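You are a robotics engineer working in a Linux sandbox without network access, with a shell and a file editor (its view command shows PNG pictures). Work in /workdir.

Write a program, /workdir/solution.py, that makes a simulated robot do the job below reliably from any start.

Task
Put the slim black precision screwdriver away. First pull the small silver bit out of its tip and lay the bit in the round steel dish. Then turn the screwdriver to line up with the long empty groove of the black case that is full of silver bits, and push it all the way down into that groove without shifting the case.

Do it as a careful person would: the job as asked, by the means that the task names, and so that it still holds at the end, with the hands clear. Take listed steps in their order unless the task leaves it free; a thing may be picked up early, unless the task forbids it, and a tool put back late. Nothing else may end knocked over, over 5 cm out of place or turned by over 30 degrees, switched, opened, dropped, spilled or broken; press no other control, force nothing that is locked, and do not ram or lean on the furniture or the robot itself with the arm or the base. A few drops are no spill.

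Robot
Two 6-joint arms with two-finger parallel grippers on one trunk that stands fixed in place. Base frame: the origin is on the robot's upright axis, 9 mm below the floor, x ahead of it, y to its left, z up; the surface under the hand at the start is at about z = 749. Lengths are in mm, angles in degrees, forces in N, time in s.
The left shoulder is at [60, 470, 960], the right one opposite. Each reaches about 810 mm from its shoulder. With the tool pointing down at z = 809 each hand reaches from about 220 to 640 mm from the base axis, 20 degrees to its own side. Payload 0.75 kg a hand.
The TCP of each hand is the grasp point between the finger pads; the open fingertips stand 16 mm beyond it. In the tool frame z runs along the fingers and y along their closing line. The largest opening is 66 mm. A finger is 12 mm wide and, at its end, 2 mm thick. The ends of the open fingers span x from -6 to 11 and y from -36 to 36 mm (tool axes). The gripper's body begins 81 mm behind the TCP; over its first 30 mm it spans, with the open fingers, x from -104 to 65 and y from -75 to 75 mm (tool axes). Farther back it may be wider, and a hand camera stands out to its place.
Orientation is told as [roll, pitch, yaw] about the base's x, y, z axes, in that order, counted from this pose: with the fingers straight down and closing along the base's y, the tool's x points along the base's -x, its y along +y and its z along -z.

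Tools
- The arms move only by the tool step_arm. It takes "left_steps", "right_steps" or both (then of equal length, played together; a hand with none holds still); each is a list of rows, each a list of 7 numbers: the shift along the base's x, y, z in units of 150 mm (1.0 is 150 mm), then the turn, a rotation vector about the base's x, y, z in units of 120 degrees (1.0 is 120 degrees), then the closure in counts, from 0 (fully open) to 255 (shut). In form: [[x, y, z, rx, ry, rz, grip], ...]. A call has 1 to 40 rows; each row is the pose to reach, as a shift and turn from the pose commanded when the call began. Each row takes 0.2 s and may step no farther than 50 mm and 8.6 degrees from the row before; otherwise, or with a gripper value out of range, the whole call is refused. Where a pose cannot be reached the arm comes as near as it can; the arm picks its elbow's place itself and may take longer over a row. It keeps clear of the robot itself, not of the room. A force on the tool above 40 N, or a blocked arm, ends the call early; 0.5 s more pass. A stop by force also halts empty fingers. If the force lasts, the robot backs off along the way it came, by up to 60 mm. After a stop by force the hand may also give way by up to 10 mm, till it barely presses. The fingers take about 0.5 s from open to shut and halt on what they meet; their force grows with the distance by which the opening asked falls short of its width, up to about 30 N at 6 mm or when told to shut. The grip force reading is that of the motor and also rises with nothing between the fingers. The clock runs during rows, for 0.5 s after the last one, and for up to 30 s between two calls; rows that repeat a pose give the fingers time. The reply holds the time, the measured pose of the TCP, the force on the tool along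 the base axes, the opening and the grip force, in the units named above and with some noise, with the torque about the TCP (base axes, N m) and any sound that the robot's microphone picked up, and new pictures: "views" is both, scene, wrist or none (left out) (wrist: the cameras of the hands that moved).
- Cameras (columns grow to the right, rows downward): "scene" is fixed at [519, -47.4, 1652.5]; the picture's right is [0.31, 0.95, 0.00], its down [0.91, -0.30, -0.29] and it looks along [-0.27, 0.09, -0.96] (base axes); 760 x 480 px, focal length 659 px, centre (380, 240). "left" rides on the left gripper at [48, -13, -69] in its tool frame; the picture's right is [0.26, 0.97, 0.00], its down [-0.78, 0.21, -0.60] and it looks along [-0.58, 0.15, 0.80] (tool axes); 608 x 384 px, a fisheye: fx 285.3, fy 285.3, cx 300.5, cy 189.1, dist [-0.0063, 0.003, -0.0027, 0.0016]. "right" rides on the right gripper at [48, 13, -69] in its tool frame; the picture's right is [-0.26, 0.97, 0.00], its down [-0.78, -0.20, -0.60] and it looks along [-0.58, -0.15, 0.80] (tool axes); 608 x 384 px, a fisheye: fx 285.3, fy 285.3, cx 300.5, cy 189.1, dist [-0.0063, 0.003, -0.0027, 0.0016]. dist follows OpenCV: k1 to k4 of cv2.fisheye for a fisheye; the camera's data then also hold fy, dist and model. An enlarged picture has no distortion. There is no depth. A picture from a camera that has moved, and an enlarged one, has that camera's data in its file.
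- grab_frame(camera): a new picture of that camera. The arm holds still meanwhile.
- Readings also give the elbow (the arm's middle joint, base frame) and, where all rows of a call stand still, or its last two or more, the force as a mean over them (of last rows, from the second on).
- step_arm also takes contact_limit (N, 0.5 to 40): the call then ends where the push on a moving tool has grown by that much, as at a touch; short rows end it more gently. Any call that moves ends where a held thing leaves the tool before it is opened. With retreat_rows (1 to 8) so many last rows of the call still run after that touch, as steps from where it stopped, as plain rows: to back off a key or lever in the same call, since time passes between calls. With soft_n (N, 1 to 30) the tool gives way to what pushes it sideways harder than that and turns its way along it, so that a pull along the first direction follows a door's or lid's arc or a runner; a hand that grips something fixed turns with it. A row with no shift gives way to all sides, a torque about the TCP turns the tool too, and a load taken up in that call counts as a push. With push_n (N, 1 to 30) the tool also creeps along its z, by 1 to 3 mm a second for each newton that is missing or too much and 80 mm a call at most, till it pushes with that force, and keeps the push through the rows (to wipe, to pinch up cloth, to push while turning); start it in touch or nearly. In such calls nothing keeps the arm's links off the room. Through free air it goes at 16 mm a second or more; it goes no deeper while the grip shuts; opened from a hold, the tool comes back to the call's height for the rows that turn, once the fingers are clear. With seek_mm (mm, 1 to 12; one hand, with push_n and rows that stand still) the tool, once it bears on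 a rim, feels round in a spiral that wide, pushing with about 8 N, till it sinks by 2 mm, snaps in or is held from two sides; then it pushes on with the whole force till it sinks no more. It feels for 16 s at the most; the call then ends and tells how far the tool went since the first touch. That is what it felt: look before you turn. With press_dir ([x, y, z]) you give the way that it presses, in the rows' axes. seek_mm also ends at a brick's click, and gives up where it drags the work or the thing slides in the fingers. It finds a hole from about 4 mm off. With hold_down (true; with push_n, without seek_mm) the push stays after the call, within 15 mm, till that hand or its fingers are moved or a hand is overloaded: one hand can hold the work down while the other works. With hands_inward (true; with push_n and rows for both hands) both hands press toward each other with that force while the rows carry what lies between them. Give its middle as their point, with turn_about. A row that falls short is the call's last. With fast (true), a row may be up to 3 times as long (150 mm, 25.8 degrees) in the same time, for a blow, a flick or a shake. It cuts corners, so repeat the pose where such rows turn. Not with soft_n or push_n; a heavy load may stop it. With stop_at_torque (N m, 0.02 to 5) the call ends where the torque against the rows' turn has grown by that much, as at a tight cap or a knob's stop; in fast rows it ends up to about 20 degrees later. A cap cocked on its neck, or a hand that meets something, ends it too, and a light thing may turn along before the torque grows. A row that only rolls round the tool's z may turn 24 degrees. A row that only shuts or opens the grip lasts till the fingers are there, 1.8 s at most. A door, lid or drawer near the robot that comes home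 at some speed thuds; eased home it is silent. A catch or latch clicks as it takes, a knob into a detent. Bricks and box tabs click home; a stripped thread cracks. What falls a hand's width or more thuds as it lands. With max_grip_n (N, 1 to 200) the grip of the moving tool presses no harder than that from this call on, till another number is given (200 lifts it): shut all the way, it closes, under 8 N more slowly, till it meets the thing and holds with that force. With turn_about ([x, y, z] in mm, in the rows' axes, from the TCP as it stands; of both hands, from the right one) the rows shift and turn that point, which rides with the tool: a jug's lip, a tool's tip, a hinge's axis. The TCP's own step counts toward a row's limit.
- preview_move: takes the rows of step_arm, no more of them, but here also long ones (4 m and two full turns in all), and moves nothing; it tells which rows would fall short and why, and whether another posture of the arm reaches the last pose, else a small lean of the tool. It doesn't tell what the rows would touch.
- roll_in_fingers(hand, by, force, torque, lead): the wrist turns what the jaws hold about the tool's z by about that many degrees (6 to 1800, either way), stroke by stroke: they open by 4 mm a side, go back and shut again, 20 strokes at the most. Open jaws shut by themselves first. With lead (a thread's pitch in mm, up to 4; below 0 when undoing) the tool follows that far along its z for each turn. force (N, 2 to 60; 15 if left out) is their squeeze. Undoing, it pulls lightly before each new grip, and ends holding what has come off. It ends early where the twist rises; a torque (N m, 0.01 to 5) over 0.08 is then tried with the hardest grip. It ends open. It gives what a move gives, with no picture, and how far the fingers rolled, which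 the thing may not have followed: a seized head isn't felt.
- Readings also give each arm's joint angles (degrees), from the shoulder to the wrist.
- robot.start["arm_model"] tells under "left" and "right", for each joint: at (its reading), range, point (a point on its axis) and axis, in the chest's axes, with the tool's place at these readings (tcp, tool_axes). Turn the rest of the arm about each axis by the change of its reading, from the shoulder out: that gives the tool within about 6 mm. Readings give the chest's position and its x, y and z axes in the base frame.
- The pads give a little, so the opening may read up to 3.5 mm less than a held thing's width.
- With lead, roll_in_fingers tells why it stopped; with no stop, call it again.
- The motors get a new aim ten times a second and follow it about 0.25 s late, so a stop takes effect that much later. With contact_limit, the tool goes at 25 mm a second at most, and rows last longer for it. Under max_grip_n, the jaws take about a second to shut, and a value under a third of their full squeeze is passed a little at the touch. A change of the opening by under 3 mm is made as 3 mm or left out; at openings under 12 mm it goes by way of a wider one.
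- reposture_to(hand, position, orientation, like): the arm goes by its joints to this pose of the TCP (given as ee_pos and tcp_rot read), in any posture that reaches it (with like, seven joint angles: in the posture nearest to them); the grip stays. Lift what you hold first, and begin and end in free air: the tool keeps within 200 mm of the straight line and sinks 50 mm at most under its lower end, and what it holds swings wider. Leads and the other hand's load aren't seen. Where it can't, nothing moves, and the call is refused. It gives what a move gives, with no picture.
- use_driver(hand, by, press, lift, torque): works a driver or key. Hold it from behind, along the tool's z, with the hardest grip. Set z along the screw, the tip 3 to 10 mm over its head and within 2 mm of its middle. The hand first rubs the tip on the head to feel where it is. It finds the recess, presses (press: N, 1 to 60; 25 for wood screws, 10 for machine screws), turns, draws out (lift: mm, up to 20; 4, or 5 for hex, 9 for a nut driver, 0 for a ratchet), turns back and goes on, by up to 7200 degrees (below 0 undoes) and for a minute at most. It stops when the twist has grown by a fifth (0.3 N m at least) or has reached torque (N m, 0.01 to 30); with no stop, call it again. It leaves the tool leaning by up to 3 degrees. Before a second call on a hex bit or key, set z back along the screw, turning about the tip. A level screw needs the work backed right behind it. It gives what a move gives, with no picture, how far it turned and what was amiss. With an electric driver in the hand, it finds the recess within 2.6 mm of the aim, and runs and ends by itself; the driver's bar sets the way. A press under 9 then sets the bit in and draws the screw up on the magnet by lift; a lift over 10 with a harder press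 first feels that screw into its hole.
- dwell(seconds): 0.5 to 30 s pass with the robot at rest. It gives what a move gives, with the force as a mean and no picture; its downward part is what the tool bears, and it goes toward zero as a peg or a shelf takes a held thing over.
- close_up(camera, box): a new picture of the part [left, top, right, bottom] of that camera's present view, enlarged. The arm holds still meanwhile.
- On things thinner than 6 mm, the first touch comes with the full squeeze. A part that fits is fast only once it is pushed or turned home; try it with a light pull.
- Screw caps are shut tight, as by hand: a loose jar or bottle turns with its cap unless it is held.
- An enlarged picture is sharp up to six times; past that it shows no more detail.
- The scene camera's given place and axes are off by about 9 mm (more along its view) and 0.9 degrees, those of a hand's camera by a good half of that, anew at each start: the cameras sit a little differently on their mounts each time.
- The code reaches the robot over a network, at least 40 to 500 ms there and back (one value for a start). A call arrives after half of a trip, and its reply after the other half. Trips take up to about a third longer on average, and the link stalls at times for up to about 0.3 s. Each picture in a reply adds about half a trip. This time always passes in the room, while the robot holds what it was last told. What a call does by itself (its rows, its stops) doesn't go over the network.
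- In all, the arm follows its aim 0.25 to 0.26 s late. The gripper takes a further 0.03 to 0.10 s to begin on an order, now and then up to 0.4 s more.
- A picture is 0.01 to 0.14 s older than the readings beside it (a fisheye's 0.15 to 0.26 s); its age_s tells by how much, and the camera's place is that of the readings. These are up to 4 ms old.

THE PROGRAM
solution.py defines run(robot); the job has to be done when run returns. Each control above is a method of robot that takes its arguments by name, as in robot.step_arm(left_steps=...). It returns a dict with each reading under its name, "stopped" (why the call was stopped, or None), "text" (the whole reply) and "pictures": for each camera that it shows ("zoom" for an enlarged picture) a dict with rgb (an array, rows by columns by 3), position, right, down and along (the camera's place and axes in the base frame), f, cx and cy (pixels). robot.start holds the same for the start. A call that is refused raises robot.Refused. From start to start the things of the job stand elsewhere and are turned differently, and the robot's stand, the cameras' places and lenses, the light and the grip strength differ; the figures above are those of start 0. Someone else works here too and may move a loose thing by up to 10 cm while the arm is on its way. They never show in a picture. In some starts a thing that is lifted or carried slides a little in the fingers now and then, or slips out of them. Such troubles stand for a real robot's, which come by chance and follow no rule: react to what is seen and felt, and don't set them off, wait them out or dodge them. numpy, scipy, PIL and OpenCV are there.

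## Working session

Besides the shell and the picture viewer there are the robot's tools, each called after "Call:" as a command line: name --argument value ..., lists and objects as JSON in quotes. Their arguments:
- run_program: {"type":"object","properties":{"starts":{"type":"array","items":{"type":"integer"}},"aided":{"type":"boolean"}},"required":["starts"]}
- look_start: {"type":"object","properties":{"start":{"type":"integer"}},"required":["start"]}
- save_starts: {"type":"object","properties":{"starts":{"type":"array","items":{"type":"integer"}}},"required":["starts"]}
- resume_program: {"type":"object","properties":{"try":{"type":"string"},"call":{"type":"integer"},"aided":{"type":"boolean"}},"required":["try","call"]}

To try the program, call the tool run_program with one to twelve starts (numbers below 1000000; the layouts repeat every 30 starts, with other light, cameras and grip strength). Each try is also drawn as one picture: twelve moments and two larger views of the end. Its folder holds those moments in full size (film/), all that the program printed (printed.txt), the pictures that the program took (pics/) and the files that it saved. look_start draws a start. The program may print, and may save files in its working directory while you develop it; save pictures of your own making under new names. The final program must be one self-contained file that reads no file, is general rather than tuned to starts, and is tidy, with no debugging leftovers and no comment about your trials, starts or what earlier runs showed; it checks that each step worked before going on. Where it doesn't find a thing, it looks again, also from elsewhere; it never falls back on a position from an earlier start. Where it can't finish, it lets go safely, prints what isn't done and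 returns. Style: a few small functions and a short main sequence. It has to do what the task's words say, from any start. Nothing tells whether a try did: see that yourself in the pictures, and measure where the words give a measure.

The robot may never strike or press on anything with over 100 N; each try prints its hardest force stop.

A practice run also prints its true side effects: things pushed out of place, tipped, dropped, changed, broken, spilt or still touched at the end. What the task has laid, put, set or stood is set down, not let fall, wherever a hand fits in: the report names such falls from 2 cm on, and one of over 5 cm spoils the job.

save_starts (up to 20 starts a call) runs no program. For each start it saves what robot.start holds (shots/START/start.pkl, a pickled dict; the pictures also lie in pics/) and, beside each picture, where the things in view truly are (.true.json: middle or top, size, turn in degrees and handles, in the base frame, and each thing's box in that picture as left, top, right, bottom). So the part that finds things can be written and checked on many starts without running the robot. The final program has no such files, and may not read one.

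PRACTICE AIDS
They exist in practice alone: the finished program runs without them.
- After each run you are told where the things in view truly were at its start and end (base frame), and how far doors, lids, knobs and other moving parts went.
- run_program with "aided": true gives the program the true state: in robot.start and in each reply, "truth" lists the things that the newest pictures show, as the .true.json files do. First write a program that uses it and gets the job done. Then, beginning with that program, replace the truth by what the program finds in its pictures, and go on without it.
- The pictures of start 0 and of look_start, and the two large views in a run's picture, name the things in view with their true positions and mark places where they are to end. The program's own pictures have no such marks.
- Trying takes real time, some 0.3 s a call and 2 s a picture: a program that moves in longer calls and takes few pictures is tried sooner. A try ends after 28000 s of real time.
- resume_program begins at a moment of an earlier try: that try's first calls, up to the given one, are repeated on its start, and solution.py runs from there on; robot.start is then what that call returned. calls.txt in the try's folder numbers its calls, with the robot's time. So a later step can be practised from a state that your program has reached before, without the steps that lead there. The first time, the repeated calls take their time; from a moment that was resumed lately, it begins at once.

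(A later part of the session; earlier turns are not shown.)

```bash
cd /workdir && sed -n 1,490p part1.py
```

```text
"""Puts the precision screwdriver away: its bit into the steel dish, itself into the case's groove.

The right hand holds the screwdriver and the left hand takes the bit. The joints' readings are some
millimetres and degrees off, so each hand finds its own fingertips and its target in its own camera
and closes the gap between them. Lengths are in mm, angles in degrees, poses are 4 x 4 matrices.
"""
from collections import namedtuple
from contextlib import suppress
from itertools import product

import cv2
import numpy as np
from numpy.linalg import inv, norm
from scipy.ndimage import gaussian_filter1d, map_coordinates
from scipy.spatial.transform import Rotation


class Trouble(Exception):
    """A step did not work."""


# ---------------------------------------------------------------- geometry

UP = np.array([0., 0., 1.])
DOWN = np.diag([-1., 1., -1.])      # tool axes with the fingers straight down


def rot(axes, angles):
    return Rotation.from_euler(axes, angles, degrees=True).as_matrix()


def pose(R=np.eye(3), p=(0, 0, 0)):
    T = np.eye(4)
    T[:3, :3], T[:3, 3] = R, p
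    return T


def shift(x=0., y=0., z=0.):
    return pose(p=(x, y, z))


def moved(T, by):
    return shift(*by) @ T


def apply(T, points):
    return np.asarray(points, float) @ T[:3, :3].T + T[:3, 3]


def turned(vector):
    return Rotation.from_rotvec(vector, degrees=True).as_matrix()


def turn_between(A, B):
    return Rotation.from_matrix(B[:3, :3] @ A[:3, :3].T).as_rotvec(degrees=True)


def heading(T):
    return np.degrees(np.arctan2(T[1, 0], T[0, 0]))


def upright(T):
    """The same place and x axis, rolled so that y is level."""
    slope = -np.degrees(np.arcsin(T[2, 0]))
    return pose(rot('ZY', [heading(T), slope]), T[:3, 3])


def level(T, z):
    return pose(rot('z', heading(T)), (*T[:2, 3], z))


def apart(A, B):
    return norm((A - B)[:3, 3])


def pitched(angle):
    """Tool axes pointing down and, by this angle, away from the side of the hand's camera."""
    return pose(rot('y', -angle) @ DOWN)


# ---------------------------------------------------------------- shapes, each a list of convex pieces

def lathe(profile):
    a = np.linspace(0, 2 * np.pi, 20, endpoint=False)
    rings = [np.c_[np.full(20, x), r * np.cos(a), r * np.sin(a)] for x, r in profile]
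    return [np.vstack(pair) for pair in zip(rings, rings[1:])]


def slab(half_x, half_y, radius, heights, x=0.):
    a = np.linspace(0, np.pi / 2, 8)
    corner = np.c_[half_x - radius + radius * np.cos(a), half_y - radius + radius * np.sin(a)]
    rim = np.vstack([corner * s for s in ((1, 1), (-1, 1), (-1, -1), (1, -1))]) + (x, 0)
    return [np.vstack([np.c_[rim, np.full(32, z)] for z in heights])]


def fingers(gap, sections):
    """Both fingers, from the middle between their tips; a section is (z, x from, x to, thickness)."""
    return [np.array([(x, side * (gap / 2 + y), z) for z, x0, x1, t in sections
                      for x in (x0, x1) for y in (0, t)]) for side in (-1, 1)]


def placed(T, pieces):
    return [apply(T, piece) for piece in pieces]


FINGER_END = [(0, -5, 5, 1.5), (-30, -8.8, 11.5, 14.2)]
FINGER_ROOT = [(-28, -18, 12, 20), (-46, -18, 12, 20)]
WHOLE_FINGER = [(0, -5, 5, 1.5), (-70, -16, 23, 40)]

# Screwdriver: x runs along it from its middle to the socket. Case: x runs from the groove to the bits.
SOCKET, BIT_OUT, DRIVER_RADIUS = 54., 12., 6.
GROOVE_X, CASE_HEIGHT = -35.8, 20.
DISH_FLOOR, DISH_HEIGHT, DISH_RADIUS = 14., 29., 52.
CASE_TOP = slab(53, 65, 7, [CASE_HEIGHT - 2.5, CASE_HEIGHT - 2])
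GROOVE = slab(7.6, 61, 5, [CASE_HEIGHT], GROOVE_X)

# `origin` and `seen_at` are heights over the table; a fit worse than `least_fit` is not believed.
Thing = namedtuple('Thing', 'name shape origin seen_at least_fit')
DRIVER = Thing('screwdriver', lathe([(-52.6, 6.5), (-42, 6.5), (-29, 5.6), (-19, 5.6), (-18, 5.95), (27.5, 5.95),
                                     (35, 3.85), (SOCKET, 3.72)]), 6., 6., .5)
DRIVER_CAP = lathe([(-54, 5.4), (-52.8, 5.9)])
DRIVER_END = lathe([(-54, 7), (-51, 7)])
DRIVER_CORE = lathe([(-52, 4.5), (-30, 4.5)])
DRIVER_HOLD = lathe([(-22, 8), (2, 8)])
SOCKET_RIM = lathe([(SOCKET - .1, 3.72), (SOCKET, 3.72)])
BIT = lathe([(SOCKET, 2.2), (SOCKET + 3, 2.2), (SOCKET + 4, 1.6), (SOCKET + BIT_OUT, 1.2)])
NO_ROLL = (1, 1, 1, .001, 1, 1)
FRONT = Thing('tip of the screwdriver', lathe([(0, 6), (SOCKET + BIT_OUT, 6)]), 6., 6., .62)
CASE = Thing('case', slab(53, 65, 7, [0, CASE_HEIGHT]), 0., 12., .68)
DISH = Thing('dish', slab(DISH_RADIUS, DISH_RADIUS, DISH_RADIUS, [DISH_HEIGHT]), 0., 22., .62)


def relief(points):
    """The height of the case and its bits under points given in its frame."""
    x, y = points[..., 0], abs(points[..., 1])
    return np.select([(abs(x - 14.5) < 32) & (y < 55), (abs(x - GROOVE_X) < 8) & (y < 60), (abs(x) < 53) & (y < 65)],
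                     [35., 7., CASE_HEIGHT])


def resting(driver):
    """The pose in the case's frame at which a screwdriver over this place comes to rest."""
    along, slopes = np.arange(-SOCKET, SOCKET), np.linspace(-.6, .6, 61)
    under = relief(apply(level(driver, 0), np.outer(along, (1, 0, 0)))) + np.where(along < 30, DRIVER_RADIUS, 4)
    heights = (under - np.outer(slopes, along)).max(1)
    lowest = np.argmin(heights - 6 * slopes)
    return level(driver, heights[lowest]) @ pose(rot('y', -np.degrees(np.arctan(slopes[lowest]))))


# ---------------------------------------------------------------- pictures

class View:
    """A picture with its camera. `hidden` marks what the hand itself covers."""

    def __init__(self, picture):
        self.rgb = picture['rgb'].astype(np.float32)
        self.f, self.centre = picture['f'], np.array([picture['cx'], picture['cy']]) - .5
        axes = np.array([picture['right'], picture['down'], picture['along']]).T
        self.pose = pose(Rotation.from_matrix(axes).as_matrix(), picture['position'])
        self.fisheye = picture.get('model') == 'fisheye'
        self.light = cv2.GaussianBlur(self.rgb[..., 0] - .25 * self.rgb[..., 2], (0, 0), .8)
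        self.hidden = np.zeros(self.light.shape, np.uint8)
        if self.fisheye:
            rows, columns = np.indices(self.light.shape)
            self.hidden[np.hypot(columns - self.centre[0], rows - self.centre[1]) > self.f] = 1

    def project(self, points):
        q = apply(inv(self.pose), points)
        if self.fisheye:
            r = norm(q[..., :2], axis=-1, keepdims=True) + 1e-9
            return q[..., :2] / r * np.arctan2(r, q[..., 2:]) * self.f + self.centre
        return q[..., :2] / np.maximum(q[..., 2:], 1) * self.f + self.centre

    def scale(self, point):
        """Pixels per mm at a point."""
        return self.f / norm(point - self.pose[:3, 3])

    def cover(self, pieces, grow=0):
        mask = np.zeros(self.light.shape, np.uint8)
        for piece in pieces:
            corners = np.clip(self.project(piece), -5e3, 5e3).round().astype(np.int32)
            cv2.fillConvexPoly(mask, cv2.convexHull(corners), 1)
        return cv2.dilate(mask, np.ones((2 * grow + 1, 2 * grow + 1), np.uint8))

    def sample(self, points):
        """The colours at a grid of points, and whether each point is in plain sight."""
        u, v = np.moveaxis(self.project(points).astype(np.float32), -1, 0)
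        hidden = cv2.remap(self.hidden, u, v, cv2.INTER_NEAREST, borderValue=1)
        return cv2.remap(self.rgb, u, v, cv2.INTER_LINEAR), hidden == 0


def outline(view, T, pieces, hidden):
    """Visible points on a shape's outline, in its own frame, with their outward normals in the picture."""
    points, normals = [], []
    for piece in pieces:
        uv = view.project(apply(T, piece))
        depth = apply(inv(view.pose) @ T, piece)[:, 2]
        a = cv2.convexHull(uv.astype(np.float32), returnPoints=False)[:, 0]
        b = np.roll(a, -1)
        lengths = norm(uv[b] - uv[a], axis=1) + 1e-9
        ends = np.cumsum(lengths)
        at = np.arange(2, ends[-1], max(4, ends[-1] / 800))
        k = np.searchsorted(ends, at)
        a, b, t = a[k], b[k], 1 - (ends[k] - at) / lengths[k]
        t = t * depth[a] / (t * depth[a] + (1 - t) * depth[b])
        points.append(piece[a] + t[:, None] * (piece[b] - piece[a]))
        normals.append((uv[b] - uv[a])[:, ::-1] * (1, -1) / lengths[k, None])
    points, normals = np.vstack(points), np.vstack(normals)
    u, v = (view.project(apply(T, points)) + 2.5 * normals).round().astype(int).T
    keep = (u > 4) & (v > 4) & (u < hidden.shape[1] - 5) & (v < hidden.shape[0] - 5)
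    keep[keep] = (hidden | view.cover(placed(T, pieces)))[v[keep], u[keep]] == 0
    return points[keep], normals[keep]


def find_edges(image, uv, normals, reach):
    """For each point the sharpest step from dark to light along its normal, and that step's contrast."""
    steps = np.arange(-reach - 8, reach + 8.01, .5)
    u, v = np.moveaxis(uv[:, None] + steps[:, None] * normals[:, None], -1, 0)
    lines = np.dstack([map_coordinates(channel, [v, u], order=1, mode='nearest') for channel in cv2.split(image)])
    sharp, soft = (2 * gaussian_filter1d(lines, width, 1, order=1, mode='nearest') for width in (1.5, 8))
    size = np.sqrt((sharp ** 2).mean(2)) + 1e-6
    rise = (size - np.sqrt((soft ** 2).mean(2))) * (1 + sharp.mean(2) / size) / 2
    brightness = np.maximum(np.roll(lines.mean(2), 5, axis=1), 0) + 15
    score = rise / np.sqrt(brightness) * np.exp(-.5 * (steps / (1.2 * reach)) ** 2)
    rows, k = np.arange(len(uv)), score[:, 16:-16].argmax(1) + 16
    k += rise[rows[:, None], k[:, None] + np.arange(-2, 3)].argmax(1) - 2
    before, peak, after = (rise[rows, k + i] for i in (-1, 0, 1))
    fine = np.clip((after - before) / (2 * np.maximum(2 * peak - before - after, 1e-6)), -1, 1)
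    return uv + (steps[k] + .5 * fine)[:, None] * normals, peak / brightness[rows, k]


# A dark shape in an image; `hidden` gives, for a pose, the mask of where its outline cannot be seen.
Part = namedtuple('Part', 'pieces image least_contrast hidden', defaults=[lambda T: 0])


def rough_fit(view, guess, parts, doubt, blur):
    """Of many small shifts and turns of the guess, the one whose outlines best follow the picture's slopes."""
    outlines = []
    for part in parts:
        points, normals = outline(view, guess, part.pieces, view.hidden | part.hidden(guess))
        smooth = cv2.GaussianBlur(np.log(np.atleast_3d(part.image).mean(2).clip(0) + 20), (0, 0), blur)
        slope = np.dstack(np.gradient(smooth)[::-1]) * blur * (1 - view.hidden[..., None])
        every = len(points) // 70 + 1
        outlines.append((points[::every], normals[::every], np.pad(slope, ((1, 1), (1, 1), (0, 0)))))
    chance = np.random.default_rng(0)
    tries = chance.uniform(-1, 1, (4000, 6)) * doubt * (1.7, 1.7, 1.7, .7, .7, 1)
    for spread in (.3, .2, .1, 0):
        score = 0
        for points, normals, slope in outlines:
            offsets = tries[:, None, :3] + np.cross(np.radians(tries[:, None, 3:]), points)
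            uv = view.project(apply(guess, points + offsets))
            u, v = np.moveaxis(np.clip(uv + 1.5, 0, np.array(slope.shape[1::-1]) - 1).astype(int), -1, 0)
            score += np.tanh(5 * (slope[v, u] * normals).sum(2)).sum(1)
        leaders = tries[np.argsort(-score * (1 - .02 * ((tries / doubt) ** 2).sum(1)))[:30]]
        tries = np.tile(leaders, (30, 1)) + chance.normal(0, spread, (900, 6)) * doubt
    return leaders[0]


def fit(view, guess, parts, doubt, slack=.3, rough=True):
    """Moves a pose till the outlines of its parts lie on the picture's edges.

    `doubt` is how far the guess may be off along and about its axes. Returns the pose and, for each
    part, the share of its outline that lies within `slack` of an edge.
    """
    def at(x):
        return guess @ pose(turned(x[3:]), x[:3])

    def misses(x):
        return ((view.project(apply(at(x), points)) - edges) * normals).sum(1)

    pixels, stiffness = view.scale(guess[:3, 3]), np.diag(1 / np.square(doubt))
    reach = np.clip(max(doubt[:3]) * pixels / (3 if rough else 6), 6, 40)
    x = rough_fit(view, guess, parts, doubt, reach / 3) if rough else np.zeros(6)
    for reach in [*np.geomspace(reach, 4, 6), 4, 4]:
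        found = []
        for number, part in enumerate(parts):
            points, normals = outline(view, at(x), part.pieces, view.hidden | part.hidden(at(x)))
            if len(points) < (1 if number else 15):
                return guess, np.zeros(len(parts))
            edges, contrast = find_edges(part.image, view.project(apply(at(x), points)), normals, round(reach))
            found.append((points, normals, edges, contrast > part.least_contrast, np.full(len(points), number)))
        points, normals, edges, clear, numbers = map(np.concatenate, zip(*found))
        for _ in range(5):
            miss = misses(x)
            slopes = np.array([(misses(x + .01 * step) - miss) / .01 for step in np.eye(6)])
            scale = max(.8, reach / 4)
            weights = clear / (1 + (miss / scale) ** 2) / (2.5 * scale) ** 2
            x = x - np.linalg.solve(slopes * weights @ slopes.T + stiffness, slopes @ (weights * miss) + stiffness @ x)
    good = clear & (abs(misses(x)) < max(1.6, slack * pixels))
    return at(x), np.array([good[numbers == number].mean() for number in range(len(parts))])


def without_glints(image, size):
    """The picture without bright specks narrower than so many pixels."""
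    size = int(np.clip(size, 2, 14)) | 1
    return cv2.morphologyEx(image, cv2.MORPH_OPEN, np.ones((size, size), np.uint8))


def greyness(rgb):
    return 1 - (rgb[..., 0] - rgb[..., 2]) / (rgb[..., 0] + rgb[..., 2] + 30)


def colourfulness(view):
    return np.clip(1 - greyness(cv2.GaussianBlur(view.rgb, (0, 0), 1.2)), 0, .25) * 400


def cap_edge(view):
    """Seen from behind, the screwdriver's black body ends at the near edge of its silver cap."""
    return Part(DRIVER_CAP, 255 - cv2.GaussianBlur(view.rgb, (0, 0), .8), .015,
                lambda T: 1 - view.cover(placed(T, DRIVER_CORE)))


def driver_body(view, guess, covered):
    image = without_glints(cv2.GaussianBlur(view.rgb, (0, 0), .8), 1.5 * view.scale(guess[:3, 3]))
    return Part(DRIVER.shape, image, .015, lambda T: view.cover(placed(T, covered), 2))


def fit_driver(view, guess, doubt):
    behind = apply(inv(guess), view.pose[:3, 3])[0] < -60
    parts = [driver_body(view, guess, DRIVER_END), cap_edge(view)] if behind else [driver_body(view, guess, [])]
    T, shares = fit(view, guess, parts, np.multiply(doubt, NO_ROLL))
    return upright(T), .8 * shares[0] + .2 * shares[-1]


def fit_driver_front(view, guess, doubt):
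    body = driver_body(view, guess, DRIVER_HOLD + BIT)
    rim = Part(SOCKET_RIM, body.image, .015, lambda T: view.cover(placed(T, DRIVER.shape + BIT)))
    T, shares = fit(view, guess, [body, rim, rim], np.multiply(doubt, NO_ROLL))
    return upright(T), .85 * shares[0] + .15 * shares[1]


def fit_dish(view, guess, doubt):
    """By its rim, which unlike the edge of its floor has wood around it."""
    rim = Part(DISH.shape, colourfulness(view), .015)
    T, shares = fit(view, guess, [rim], np.minimum(doubt, (99, 99, 99, 1, 1, 1)), 2)
    around, seen = view.sample(apply(T, np.multiply(DISH.shape, (1.1, 1.1, 1))))
    wood = np.sum(seen & (greyness(around) < .78)) / max(seen.sum(), 1)
    return T, shares[0] * min(2 * wood, 1)


def fit_case(view, guess, doubt):
    """By its grey top, since the walls mirror the table; the groove tells which way round it lies."""
    top = Part(CASE_TOP, cv2.erode(cv2.medianBlur(colourfulness(view), 5), None), .035)
    groove = Part(GROOVE, cv2.GaussianBlur(view.rgb.mean(2), (0, 0), 1.2), .008)
    T, top_share = fit(view, guess, [top], doubt, .8)
    _, groove_share = fit(view, T, [groove], (.7, .7, .3, .1, .1, .2), .8, rough=False)
    return T, (top_share[0] * groove_share[0]) ** .5


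def fit_thing(view, thing, guess, doubt):
    """The thing's pose in a close picture, `doubt` mm or so from the guess, and how well it fits, from 0 to 1."""
    fitters = {DRIVER.name: fit_driver, FRONT.name: fit_driver_front, CASE.name: fit_case, DISH.name: fit_dish}
    return fitters[thing.name](view, guess, (doubt, doubt, doubt, min(doubt / 3, 4), min(doubt / 3, 4), doubt / 2))


def best(results):
    return max(results, key=lambda result: result[1])


def socket_empty(view, guess):
    """Without the bit, the socket's mouth is a black hole."""
    driver, quality = fit_thing(view, FRONT, guess, 3)
    y, z = np.mgrid[-1:1.1:.5, -1:1.1:.5]
    mouth, _ = view.sample(apply(driver, np.dstack([0 * y + SOCKET, y, z])))
    return quality > FRONT.least_fit and np.median(mouth) < .12 * np.median(view.rgb)


def disc(size):
    return cv2.getStructuringElement(cv2.MORPH_ELLIPSE, (size, size))


def lying_bit(view, place, reach, on_wood):
    """The bit near a place, seen as a small, long patch of sharp edges on a plain ground; None if there is none."""
    y, x = np.mgrid[-reach - 15:reach + 15:1 / 3, -reach - 15:reach + 15:1 / 3]
    rgb, seen = view.sample(np.dstack([x, y, 0 * x]) + place)
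    fine, coarse = (cv2.GaussianBlur(np.log(rgb + 40) - .5 * np.log(300 - rgb), (0, 0), width) for width in (1, 2))
    sharpness, warmth = norm(fine - coarse, axis=2), 1 - greyness(cv2.GaussianBlur(rgb, (0, 0), 2))
    foreign = ~seen | on_wood & (warmth < .6 * np.percentile(warmth, 80))
    ground = cv2.dilate(cv2.erode(np.uint8(foreign), disc(31)), disc(49)) == 0
    for least in np.maximum(np.geomspace(.25, .09, 7), 5 * np.median(sharpness)):
        sharp = cv2.morphologyEx(np.uint8(ground & (sharpness > least)), cv2.MORPH_CLOSE, disc(7))
        for patch in cv2.findContours(sharp, cv2.RETR_LIST, cv2.CHAIN_APPROX_SIMPLE)[0]:
            patch = np.float32(patch) / 3 - reach - 15
            (u, v), (a, b), angle = cv2.minAreaRect(patch)
            away = np.hypot(x - u, y - v)
            shortest = 16 if ground[away < 8].all() else 9
            if shortest < max(a, b) < 27 and 4.5 < min(a, b) < 10 and cv2.contourArea(patch) > .45 * a * b:
                around = ground & (abs(away - 19) < 5)
                plain = np.sum(sharpness[around] < .05) / (around.sum() + 500)
                note('   #%d bit' % view.n, np.array([u, v, a, b, angle]), float(least), cv2.contourArea(patch) / a / b, plain)
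                if np.hypot(u, v) < reach and plain > (.75 if on_wood else .5):
                    return pose(rot('z', angle + 90 * (b > a)), place + (u, v, 0))


def driver_by_case(before, after, case):
    """The screwdriver's pose in the case's frame, from the change between two pictures; None if it is not there."""
    y, x = np.mgrid[-170:170:.5, -170:170:.5]
    points = np.dstack([x, y, 0 * x + CASE_HEIGHT])
    old, new = (cv2.GaussianBlur(view.sample(apply(case, points))[0], (0, 0), 1.5) for view in (before, after))
    lighter = np.log((new[..., 0] + 10) / (old[..., 0] + 10))
    lighter -= np.median(lighter)
    greyer = np.log((1.1 - greyness(old)).clip(.05) / (1.1 - greyness(new)).clip(.05))
    changed = (greyer - lighter > .8) & (relief(points) == 0) | (lighter > .25) & (abs(x) < 62) & (abs(y) < 72)
    changed = cv2.morphologyEx(np.uint8(changed), cv2.MORPH_OPEN, disc(7))
    changed = cv2.morphologyEx(changed, cv2.MORPH_CLOSE, disc(25))
    count, labels = cv2.connectedComponents(changed)
    for patch in (points[labels == label] for label in range(1, count)):
        axis = np.linalg.eigh(np.cov(patch.T, bias=True))[1][:, -1]
        along = (patch - patch.mean(0)) @ axis
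        if 75 < np.ptp(along) < 125 and len(patch) / 4 < 18 * np.ptp(along):
            to_middle = axis * (along.min() + along.max()) / 2
            middle, eye = patch.mean(0) + to_middle, apply(inv(case), after.pose[:3, 3])
            driver = pose(rot('z', np.degrees(np.arctan2(to_middle[1], to_middle[0]))), middle)
            return resting(moved(driver, (eye - middle) * (resting(driver)[2, 3] - CASE_HEIGHT) / eye[2]))


# ---------------------------------------------------------------- the table from above

CELL = 1.5
PLAN_X, PLAN_Y = np.meshgrid(np.arange(160, 700, CELL), np.arange(-420, 560, CELL), indexing='ij')


def plan(view, z):
    """The picture laid flat at a height: what is in sight, and how light and how grey it is against the wood."""
    rgb, seen = view.sample(np.dstack([PLAN_X, PLAN_Y, np.full_like(PLAN_X, z)]))
    eye = view.pose[:3, 3]
    seen &= np.hypot(PLAN_X - eye[0], PLAN_Y - eye[1]) < 2.2 * (eye[2] - z)
    light, grey = rgb[..., 0] - .25 * rgb[..., 2], greyness(rgb)
    wood = seen & (grey < .82) & (light > 50)
    light /= np.median(light[wood]) if wood.any() else 255
    lit = seen & (light > .7)
    usual = np.median(grey[lit]) if lit.any() else .5
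    return seen, light, np.clip((grey - usual) / (.93 - usual), 0, 1)


def average(image, angle, region):
    """The picture's mean over a region around each cell; `region` tests x and y in axes turned by the angle."""
    n = int(95 / CELL)
    inside = region(*np.tensordot(rot('z', -angle)[:2, :2], CELL * np.mgrid[-n:n + 1, -n:n + 1], 1))
    return cv2.filter2D(image.astype(np.float32), -1, (inside / inside.sum()).astype(np.float32))


def likeness(view, thing, table):
    """For each turn and each cell of the plan, how much the picture looks like the thing there."""
    seen, light, grey = plan(view, table + thing.seen_at)
    turns = range(0, 180, 5)
    if thing is DRIVER:
        around = cv2.morphologyEx(cv2.GaussianBlur(light, (0, 0), 1), cv2.MORPH_CLOSE, np.ones((15, 15), np.uint8))
        like = np.clip((1 - light / np.maximum(around, .25)) * 1.6, 0, 1) * (around > .25) * seen
        busy = np.maximum(like, (light < .6) * grey) * seen
        return [average(like, a, lambda x, y: (abs(x) < 50) & (abs(y) < 4))
                - 1.2 * average(busy, a, lambda x, y: (abs(x) < 55) & (abs(abs(y) - 15) < 4))
                - .3 * average(busy, a, lambda x, y: (abs(abs(x) - 78) < 8) & (abs(y) < 6)) for a in turns]
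    if thing is CASE:
        like = np.where(seen, np.clip((.62 - light) / .3, 0, 1), .4)
        return [average(like, a, lambda x, y: np.maximum(abs(x) - 53, abs(y) - 65) < -6)
                - average(like, a, lambda x, y: abs(np.maximum(abs(x) - 53, abs(y) - 65) - 12) < 5) for a in turns]
    like = np.where(seen, grey * np.clip(light * 4 - .6, 0, 1), .4)
    return [average(like, 0, lambda x, y: np.hypot(x, y) < 42)
            - average(like, 0, lambda x, y: abs(np.hypot(x, y) - 60) < 5)]


def candidates(view, thing, table, count=3):
    """Rough poses where the picture looks most like the thing, the likeliest first."""
    scores = np.array(likeness(view, thing, table))
    peaks, found = scores.max(0), []
    while len(found) < count and peaks.max() > .3:
        i, j = np.unravel_index(peaks.argmax(), peaks.shape)
        place = (PLAN_X[i, j], PLAN_Y[i, j], table + thing.origin)
        found.append(pose(rot('z', 5 * scores[:, i, j].argmax()), place))
        peaks[np.hypot(PLAN_X - place[0], PLAN_Y - place[1]) < 60] = 0
    return found


def bare_spot(view, table, driver):
    """A place within reach of both hands with much bare table around it; the screwdriver does not count."""
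    seen, light, _ = plan(view, table)
    light = cv2.GaussianBlur(light, (0, 0), 1)
    rough = cv2.morphologyEx(light, cv2.MORPH_GRADIENT, np.ones((5, 5), np.uint8)) > .22
    along, across, _ = np.moveaxis(apply(inv(driver), np.dstack([PLAN_X, PLAN_Y, 0 * PLAN_X + table])), -1, 0)
    bare = seen & (light > .5) & ~rough | (abs(along) < 80) & (abs(across) < 20)
    room = cv2.distanceTransform(bare.astype(np.uint8), cv2.DIST_L2, 5) * CELL
    score = np.minimum(room, 90) - .15 * np.hypot(PLAN_X - 340, PLAN_Y - 10)
    score[(np.hypot(PLAN_X - 60, abs(PLAN_Y) + 470) > 610) | (PLAN_X < 300)] = -np.inf
    i, j = np.unravel_index(score.argmax(), score.shape)
    return np.array([PLAN_X[i, j], PLAN_Y[i, j], table])
```

Call:
run_program --starts '[128,131,115,118]' --aided true

```text
start 128: the program ran to its end; ended at 362 s after 275 calls; force stops 0; side effects: none; picture: runs/046_start128/film.png
truly, at the start (base frame, mm): precision screwdriver middle [455.0, -10.0, 747.0], turned -2.0 degrees; steel parts dish middle [373.0, 168.0, 755.0], turned -87.0 degrees; bit case groove top [345.0, -143.0, 747.0], turned 158.0 degrees; nut socket bit middle [399.0, -220.0, 762.0], turned 158.0 degrees; nut socket bit middle [386.0, -215.0, 762.0], turned 158.0 degrees; thick hex bit middle [403.0, -210.0, 762.0], turned 158.0 degrees; nut socket bit middle [373.0, -210.0, 762.0], turned 158.0 degrees; thin hex bit middle [408.0, -200.0, 762.0], turned 158.0 degrees; thick hex bit middle [390.0, -205.0, 762.0], turned 158.0 degrees; thin hex bit middle [394.0, -195.0, 762.0], turned 158.0 degrees; flat-tip bit middle [412.0, -190.0, 762.0], turned 158.0 degrees; thick hex bit middle [377.0, -199.0, 762.0], turned 158.0 degrees; nut socket bit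 middle [359.0, -204.0, 761.0], turned 158.0 degrees; pointed bit middle [416.0, -180.0, 762.0], turned 158.0 degrees; flat-tip bit middle [398.0, -185.0, 762.0], turned 158.0 degrees; nut socket bit middle [420.0, -170.0, 762.0], turned 158.0 degrees
truly, at the end (base frame, mm): precision screwdriver middle [344.0, -144.0, 754.0], turned -20.0 degrees; steel parts dish middle [373.0, 168.0, 755.0], turned -87.0 degrees; bit case groove top [346.0, -143.0, 747.0], turned 158.0 degrees; nut socket bit middle [373.0, -209.0, 761.0], turned 158.0 degrees; nut socket bit middle [386.0, -215.0, 761.0], turned 158.0 degrees; nut socket bit middle [359.0, -204.0, 761.0], turned 158.0 degrees; nut socket bit middle [400.0, -220.0, 761.0], turned 158.0 degrees; nut socket bit middle [346.0, -198.0, 762.0], turned 158.0 degrees; thick hex bit middle [377.0, -199.0, 762.0], turned 158.0 degrees; thick hex bit middle [390.0, -204.0, 762.0], turned 158.0 degrees; thick hex bit middle [363.0, -194.0, 762.0], turned 158.0 degrees; thick hex bit middle [404.0, -210.0, 762.0], turned 158.0 degrees; pliers middle [553.0, -618.0, 748.0], turned 93.0 degrees; kitchen scale tare button middle [527.0, -300.0, 760.0], slid to -0.0 (shut 0.0, open 2.0); thin hex bit middle [381.0, -189.0, 762.0], turned 158.0 degrees; thin hex bit middle [394.0, -194.0, 762.0], turned 158.0 degrees
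truly, parts that move: kitchen scale tare button slides from 0 (shut) to 2 (open) mm: -0 at the start, -0 to -0 on the way, -0 at the end
[132] stow_driver: forced drop by the wall
[161] stow_driver: the screwdriver lay too close to the case to be gripped

start 131: the program ran to its end; ended at 570 s after 385 calls; force stops 0; side effects: none; picture: runs/046_start131/film.png
truly, at the start (base frame, mm): precision screwdriver middle [442.0, 27.0, 751.0], turned 2.0 degrees; steel parts dish middle [381.0, 211.0, 759.0], turned 103.0 degrees; bit case groove top [341.0, -113.0, 752.0], turned 162.0 degrees; nut socket bit middle [372.0, -178.0, 766.0], turned 162.0 degrees; nut socket bit middle [386.0, -182.0, 766.0], turned 162.0 degrees; nut socket bit middle [359.0, -173.0, 766.0], turned 162.0 degrees; nut socket bit middle [345.0, -169.0, 766.0], turned 162.0 degrees; nut socket bit middle [400.0, -187.0, 766.0], turned 162.0 degrees; thick hex bit middle [362.0, -163.0, 766.0], turned 162.0 degrees; nut socket bit middle [389.0, -126.0, 766.0], turned 162.0 degrees; nut socket bit middle [376.0, -122.0, 766.0], turned 162.0 degrees; nut socket bit middle [403.0, -131.0, 766.0], turned 162.0 degrees; nut socket bit middle [362.0, -117.0, 766.0], turned 162.0 degrees; nut socket bit middle [417.0, -135.0, 766.0], turned 162.0 degrees; bit case middle [375.0, -124.0, 755.0], turned 162.0 degrees; kitchen scale tare button middle [532.0, -258.0, 764.0], slid to -0.0 (shut 0.0, open 2.0)
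truly, at the end (base frame, mm): precision screwdriver middle [343.0, -113.0, 758.0], turned -19.0 degrees; steel parts dish middle [380.0, 211.0, 759.0], turned 103.0 degrees; bit case groove top [341.0, -113.0, 752.0], turned 162.0 degrees; brass tip cleaner middle [563.0, 642.0, 758.0], turned -3.0 degrees; nut socket bit middle [359.0, -173.0, 766.0], turned 162.0 degrees; nut socket bit middle [345.0, -168.0, 766.0], turned 162.0 degrees; nut socket bit middle [373.0, -177.0, 766.0], turned 162.0 degrees; motor driver board middle [563.0, 381.0, 750.0], turned -3.0 degrees; nut socket bit middle [386.0, -182.0, 766.0], turned 162.0 degrees; nut socket bit middle [400.0, -187.0, 766.0], turned 162.0 degrees; pliers middle [578.0, -574.0, 753.0], turned 97.0 degrees; solder reel middle [588.0, 576.0, 755.0], turned 17.0 degrees; thick hex bit middle [362.0, -163.0, 766.0], turned 162.0 degrees; thick hex bit middle [376.0, -167.0, 766.0], turned 162.0 degrees; thick hex bit middle [390.0, -172.0, 766.0], turned 162.0 degrees; thick hex bit middle [404.0, -176.0, 766.0], turned 162.0 degrees
truly, parts that move: kitchen scale tare button slides from 0 (shut) to 2 (open) mm: -0 at the start, -0 to -0 on the way, -0 at the end; checker test button slides from 0 (shut) to 2 (open) mm: -0 at the start, -0 to -0 on the way, -0 at the end; charger start button slides from 0 (shut) to 2 (open) mm: -0 at the start, -0 to -0 on the way, -0 at the end
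[101] lay_bit: the bit is not seen in the dish
[182] stow_driver: forced drop by the wall
[211] stow_driver: the screwdriver lay too close to the case to be gripped
[275] stow_driver: the screwdriver is no longer where the right hand saw it

start 115: the program ran to its end; ended at 490 s after 342 calls; force stops 0; side effects: driver was not pressed home; picture: runs/046_start115/film.png
truly, at the start (base frame, mm): precision screwdriver middle [504.0, -41.0, 754.0], turned 0.0 degrees; steel parts dish middle [372.0, 215.0, 763.0], turned -76.0 degrees; bit case groove top [397.0, -177.0, 755.0], turned 159.0 degrees; nut socket bit middle [439.0, -248.0, 769.0], turned 160.0 degrees; nut socket bit middle [453.0, -253.0, 769.0], turned 160.0 degrees; nut socket bit middle [426.0, -243.0, 769.0], turned 160.0 degrees; nut socket bit middle [412.0, -238.0, 769.0], turned 160.0 degrees; nut socket bit middle [399.0, -233.0, 769.0], turned 160.0 degrees; thick hex bit middle [443.0, -238.0, 769.0], turned 160.0 degrees; thick hex bit middle [457.0, -243.0, 769.0], turned 160.0 degrees; thick hex bit middle [430.0, -233.0, 769.0], turned 160.0 degrees; thick hex bit middle [416.0, -228.0, 769.0], turned 160.0 degrees; thin hex bit middle [447.0, -228.0, 769.0], turned 160.0 degrees; thin hex bit middle [461.0, -233.0, 769.0], turned 160.0 degrees; thin hex bit middle [433.0, -223.0, 769.0], turned 160.0 degrees; thick hex bit middle [402.0, -223.0, 769.0], turned 160.0 degrees
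truly, at the end (base frame, mm): precision screwdriver middle [373.0, -170.0, 755.0], turned 152.0 degrees; steel parts dish middle [371.0, 215.0, 763.0], turned -76.0 degrees; bit case groove top [397.0, -177.0, 755.0], turned 159.0 degrees; nut socket bit middle [399.0, -233.0, 769.0], turned 160.0 degrees; nut socket bit middle [412.0, -238.0, 769.0], turned 160.0 degrees; nut socket bit middle [426.0, -243.0, 769.0], turned 160.0 degrees; nut socket bit middle [439.0, -248.0, 769.0], turned 160.0 degrees; cross-head bit middle [370.0, 210.0, 764.0], turned 171.0 degrees; thick hex bit middle [402.0, -223.0, 769.0], turned 160.0 degrees; nut socket bit middle [453.0, -253.0, 769.0], turned 160.0 degrees; thick hex bit middle [416.0, -228.0, 769.0], turned 160.0 degrees; thick hex bit middle [430.0, -233.0, 769.0], turned 160.0 degrees; thick hex bit middle [443.0, -238.0, 769.0], turned 160.0 degrees; thin hex bit middle [406.0, -213.0, 769.0], turned 160.0 degrees; thin hex bit middle [420.0, -218.0, 769.0], turned 160.0 degrees; thick hex bit middle [457.0, -243.0, 769.0], turned 160.0 degrees
truly, parts that move: kitchen scale tare button slides from 0 (shut) to 2 (open) mm: -0 at the start, -0 to -0 on the way, -0 at the end; checker test button slides from 0 (shut) to 2 (open) mm: -0 at the start, -0 to -0 on the way, -0 at the end
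[128] stow_driver: forced drop by the wall
[157] stow_driver: max() iterable argument is empty
[185] stow_driver: max() iterable argument is empty
[214] stow_driver: max() iterable argument is empty
[245] stow_driver: max() iterable argument is empty
[273] stow_driver: max() iterable argument is empty
[310] stow_driver: max() iterable argument is empty
[339] stow_driver: max() iterable argument is empty
[342] Not done: push the screwdriver into the groove

start 118: the program ran to its end; ended at 459 s after 328 calls; force stops 0; side effects: driver was not pressed home; picture: runs/046_start118/film.png
truly, at the start (base frame, mm): precision screwdriver middle [526.0, 90.0, 740.0], turned 6.0 degrees; steel parts dish middle [382.0, 365.0, 748.0], turned -175.0 degrees; bit case groove top [436.0, -58.0, 741.0], turned 166.0 degrees; nut socket bit middle [443.0, -113.0, 755.0], turned 166.0 degrees; nut socket bit middle [457.0, -117.0, 755.0], turned 166.0 degrees; nut socket bit middle [472.0, -120.0, 755.0], turned 166.0 degrees; thick hex bit middle [446.0, -103.0, 755.0], turned 166.0 degrees; nut socket bit middle [486.0, -124.0, 755.0], turned 166.0 degrees; thick hex bit middle [460.0, -106.0, 755.0], turned 166.0 degrees; thick hex bit middle [474.0, -109.0, 755.0], turned 166.0 degrees; thin hex bit middle [449.0, -92.0, 755.0], turned 166.0 degrees; nut socket bit middle [500.0, -127.0, 755.0], turned 166.0 degrees; thin hex bit middle [463.0, -95.0, 755.0], turned 166.0 degrees; thick hex bit middle [488.0, -113.0, 755.0], turned 166.0 degrees; thin hex bit middle [477.0, -99.0, 755.0], turned 166.0 degrees; flat-tip bit middle [451.0, -81.0, 755.0], turned 166.0 degrees
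truly, at the end (base frame, mm): precision screwdriver middle [408.0, -54.0, 740.0], turned 45.0 degrees; steel parts dish middle [381.0, 365.0, 748.0], turned -175.0 degrees; bit case groove top [434.0, -58.0, 741.0], turned 166.0 degrees; cross-head bit middle [382.0, 361.0, 749.0], turned 7.0 degrees; motor driver board middle [621.0, 451.0, 739.0], turned 1.0 degrees
truly, parts that move: checker test button slides from 0 (shut) to 2 (open) mm: -0 at the start, -0 to -0 on the way, -0 at the end; charger start button slides from 0 (shut) to 2 (open) mm: -0 at the start, -0 to -0 on the way, -0 at the end; kitchen scale tare button slides from 0 (shut) to 2 (open) mm: -0 at the start, -0 to -0 on the way, -0 at the end
[163] stow_driver: forced drop by the wall
[186] stow_driver: the right hand does not reach far enough
[208] stow_driver: the right hand does not reach far enough
[225] stow_driver: the right hand does not reach far enough
[248] stow_driver: the right hand does not reach far enough
[277] stow_driver: the right hand does not reach far enough
[300] stow_driver: the right hand does not reach far enough
[324] stow_driver: the right hand does not reach far enough
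[328] Not done: push the screwdriver into the groove
```

```bash
cd /workdir && cat nt.sh; sh nt.sh 046_115 128 160 | grep -v '#' | cut -c1-220; echo ------; sh nt.sh 046_118 160 210 | cut -c1-220 | head -70
```

```text
# sh nt.sh RUN from to : notes between two calls, best fit of each picture only
python3 - "$@" <<'P'
import sys,re
run,a,b=sys.argv[1].replace('_','_start'),int(sys.argv[2]),int(sys.argv[3])
import pickle
D=pickle.load(open(f'/workdir/runs/{run}/log.pkl','rb')); out=[]; 
for l in open(f'/workdir/runs/{run}/notes.txt'):
    l=re.sub(r' +',' ',l.strip()).replace('[ ','[').replace(' ]',']')
    m=re.match(r'#(\d+) \w+ d\d+ q(\S+)',l)
    if m:
        if not a<=D['pics'][int(m[1])]['call']<=b: continue
        if out and out[-1][0]==m[1]:
            if float(m[2])>out[-1][1]: out[-1]=(m[1],float(m[2]),l)
        else: out.append((m[1],float(m[2]),l))
    m=re.match(r'\[(\d+)\]',l)
    if m and a<=int(m[1])<=b and ' down ' not in l and 'STOPPED' not in l: out.append((0,0,l))
for o in out: print(o[2][:125])
P
[128] PRINT stow_driver: forced drop by the wall
[132] by case (array([-57.5, -2. , 6.]), 89, np.float64(0.0))
[133] TRUE [-2.1 24.9 7.] 91 groove [397. -177. 159.]
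[137] rescue hold [0. -1.5 -4.] [-20. -0. 0.]
[157] PRINT stow_driver: max() iterable argument is empty
------
[163] PRINT stow_driver: forced drop by the wall
[167] by case (array([-61.8, -3.3, 6.]), 89, np.float64(0.0))
[168] TRUE [-2.4 26.2 6.] 91 groove [434. -58. 166.]
#46 case d12 q0.90 [471.1 -76. 734.8] [5.1 3.5 -1.3] [-2.2 -0.3 -1.1]
[173] push 5 [-65.8 64.8 6.] [-66.7 6.8 6.]
#47 case d13 q0.97 [474.4 -72. 737.6] [3.2 4. 2.8] [-0. -0.1 -0.1]
#48 case d5 q0.95 [474.7 -71.7 737.5] [0.3 0.3 -0.2] [-0.1 -0. 0.1]
[186] PRINT stow_driver: the right hand does not reach far enough
[191] by case (array([-61.8, -3.3, 6.]), 89, np.float64(0.0))
[192] TRUE [-2.4 26.2 6.] 91 groove [434. -58. 166.]
#51 case d12 q0.91 [470.8 -75.4 734.7] [12.3 -3.5 -23.4] [-1.9 -0.3 -6.]
[197] push 5 [-65.8 64.8 6.] [-66.7 6.8 6.]
#52 case d13 q0.96 [474.4 -72.1 737.4] [3.6 3.2 2.7] [-0.3 -0.1 -0.1]
#53 case d5 q0.93 [475. -71.2 737.7] [0.6 1. 0.3] [-0.1 -0.1 0.2]
[208] PRINT stow_driver: the right hand does not reach far enough
```

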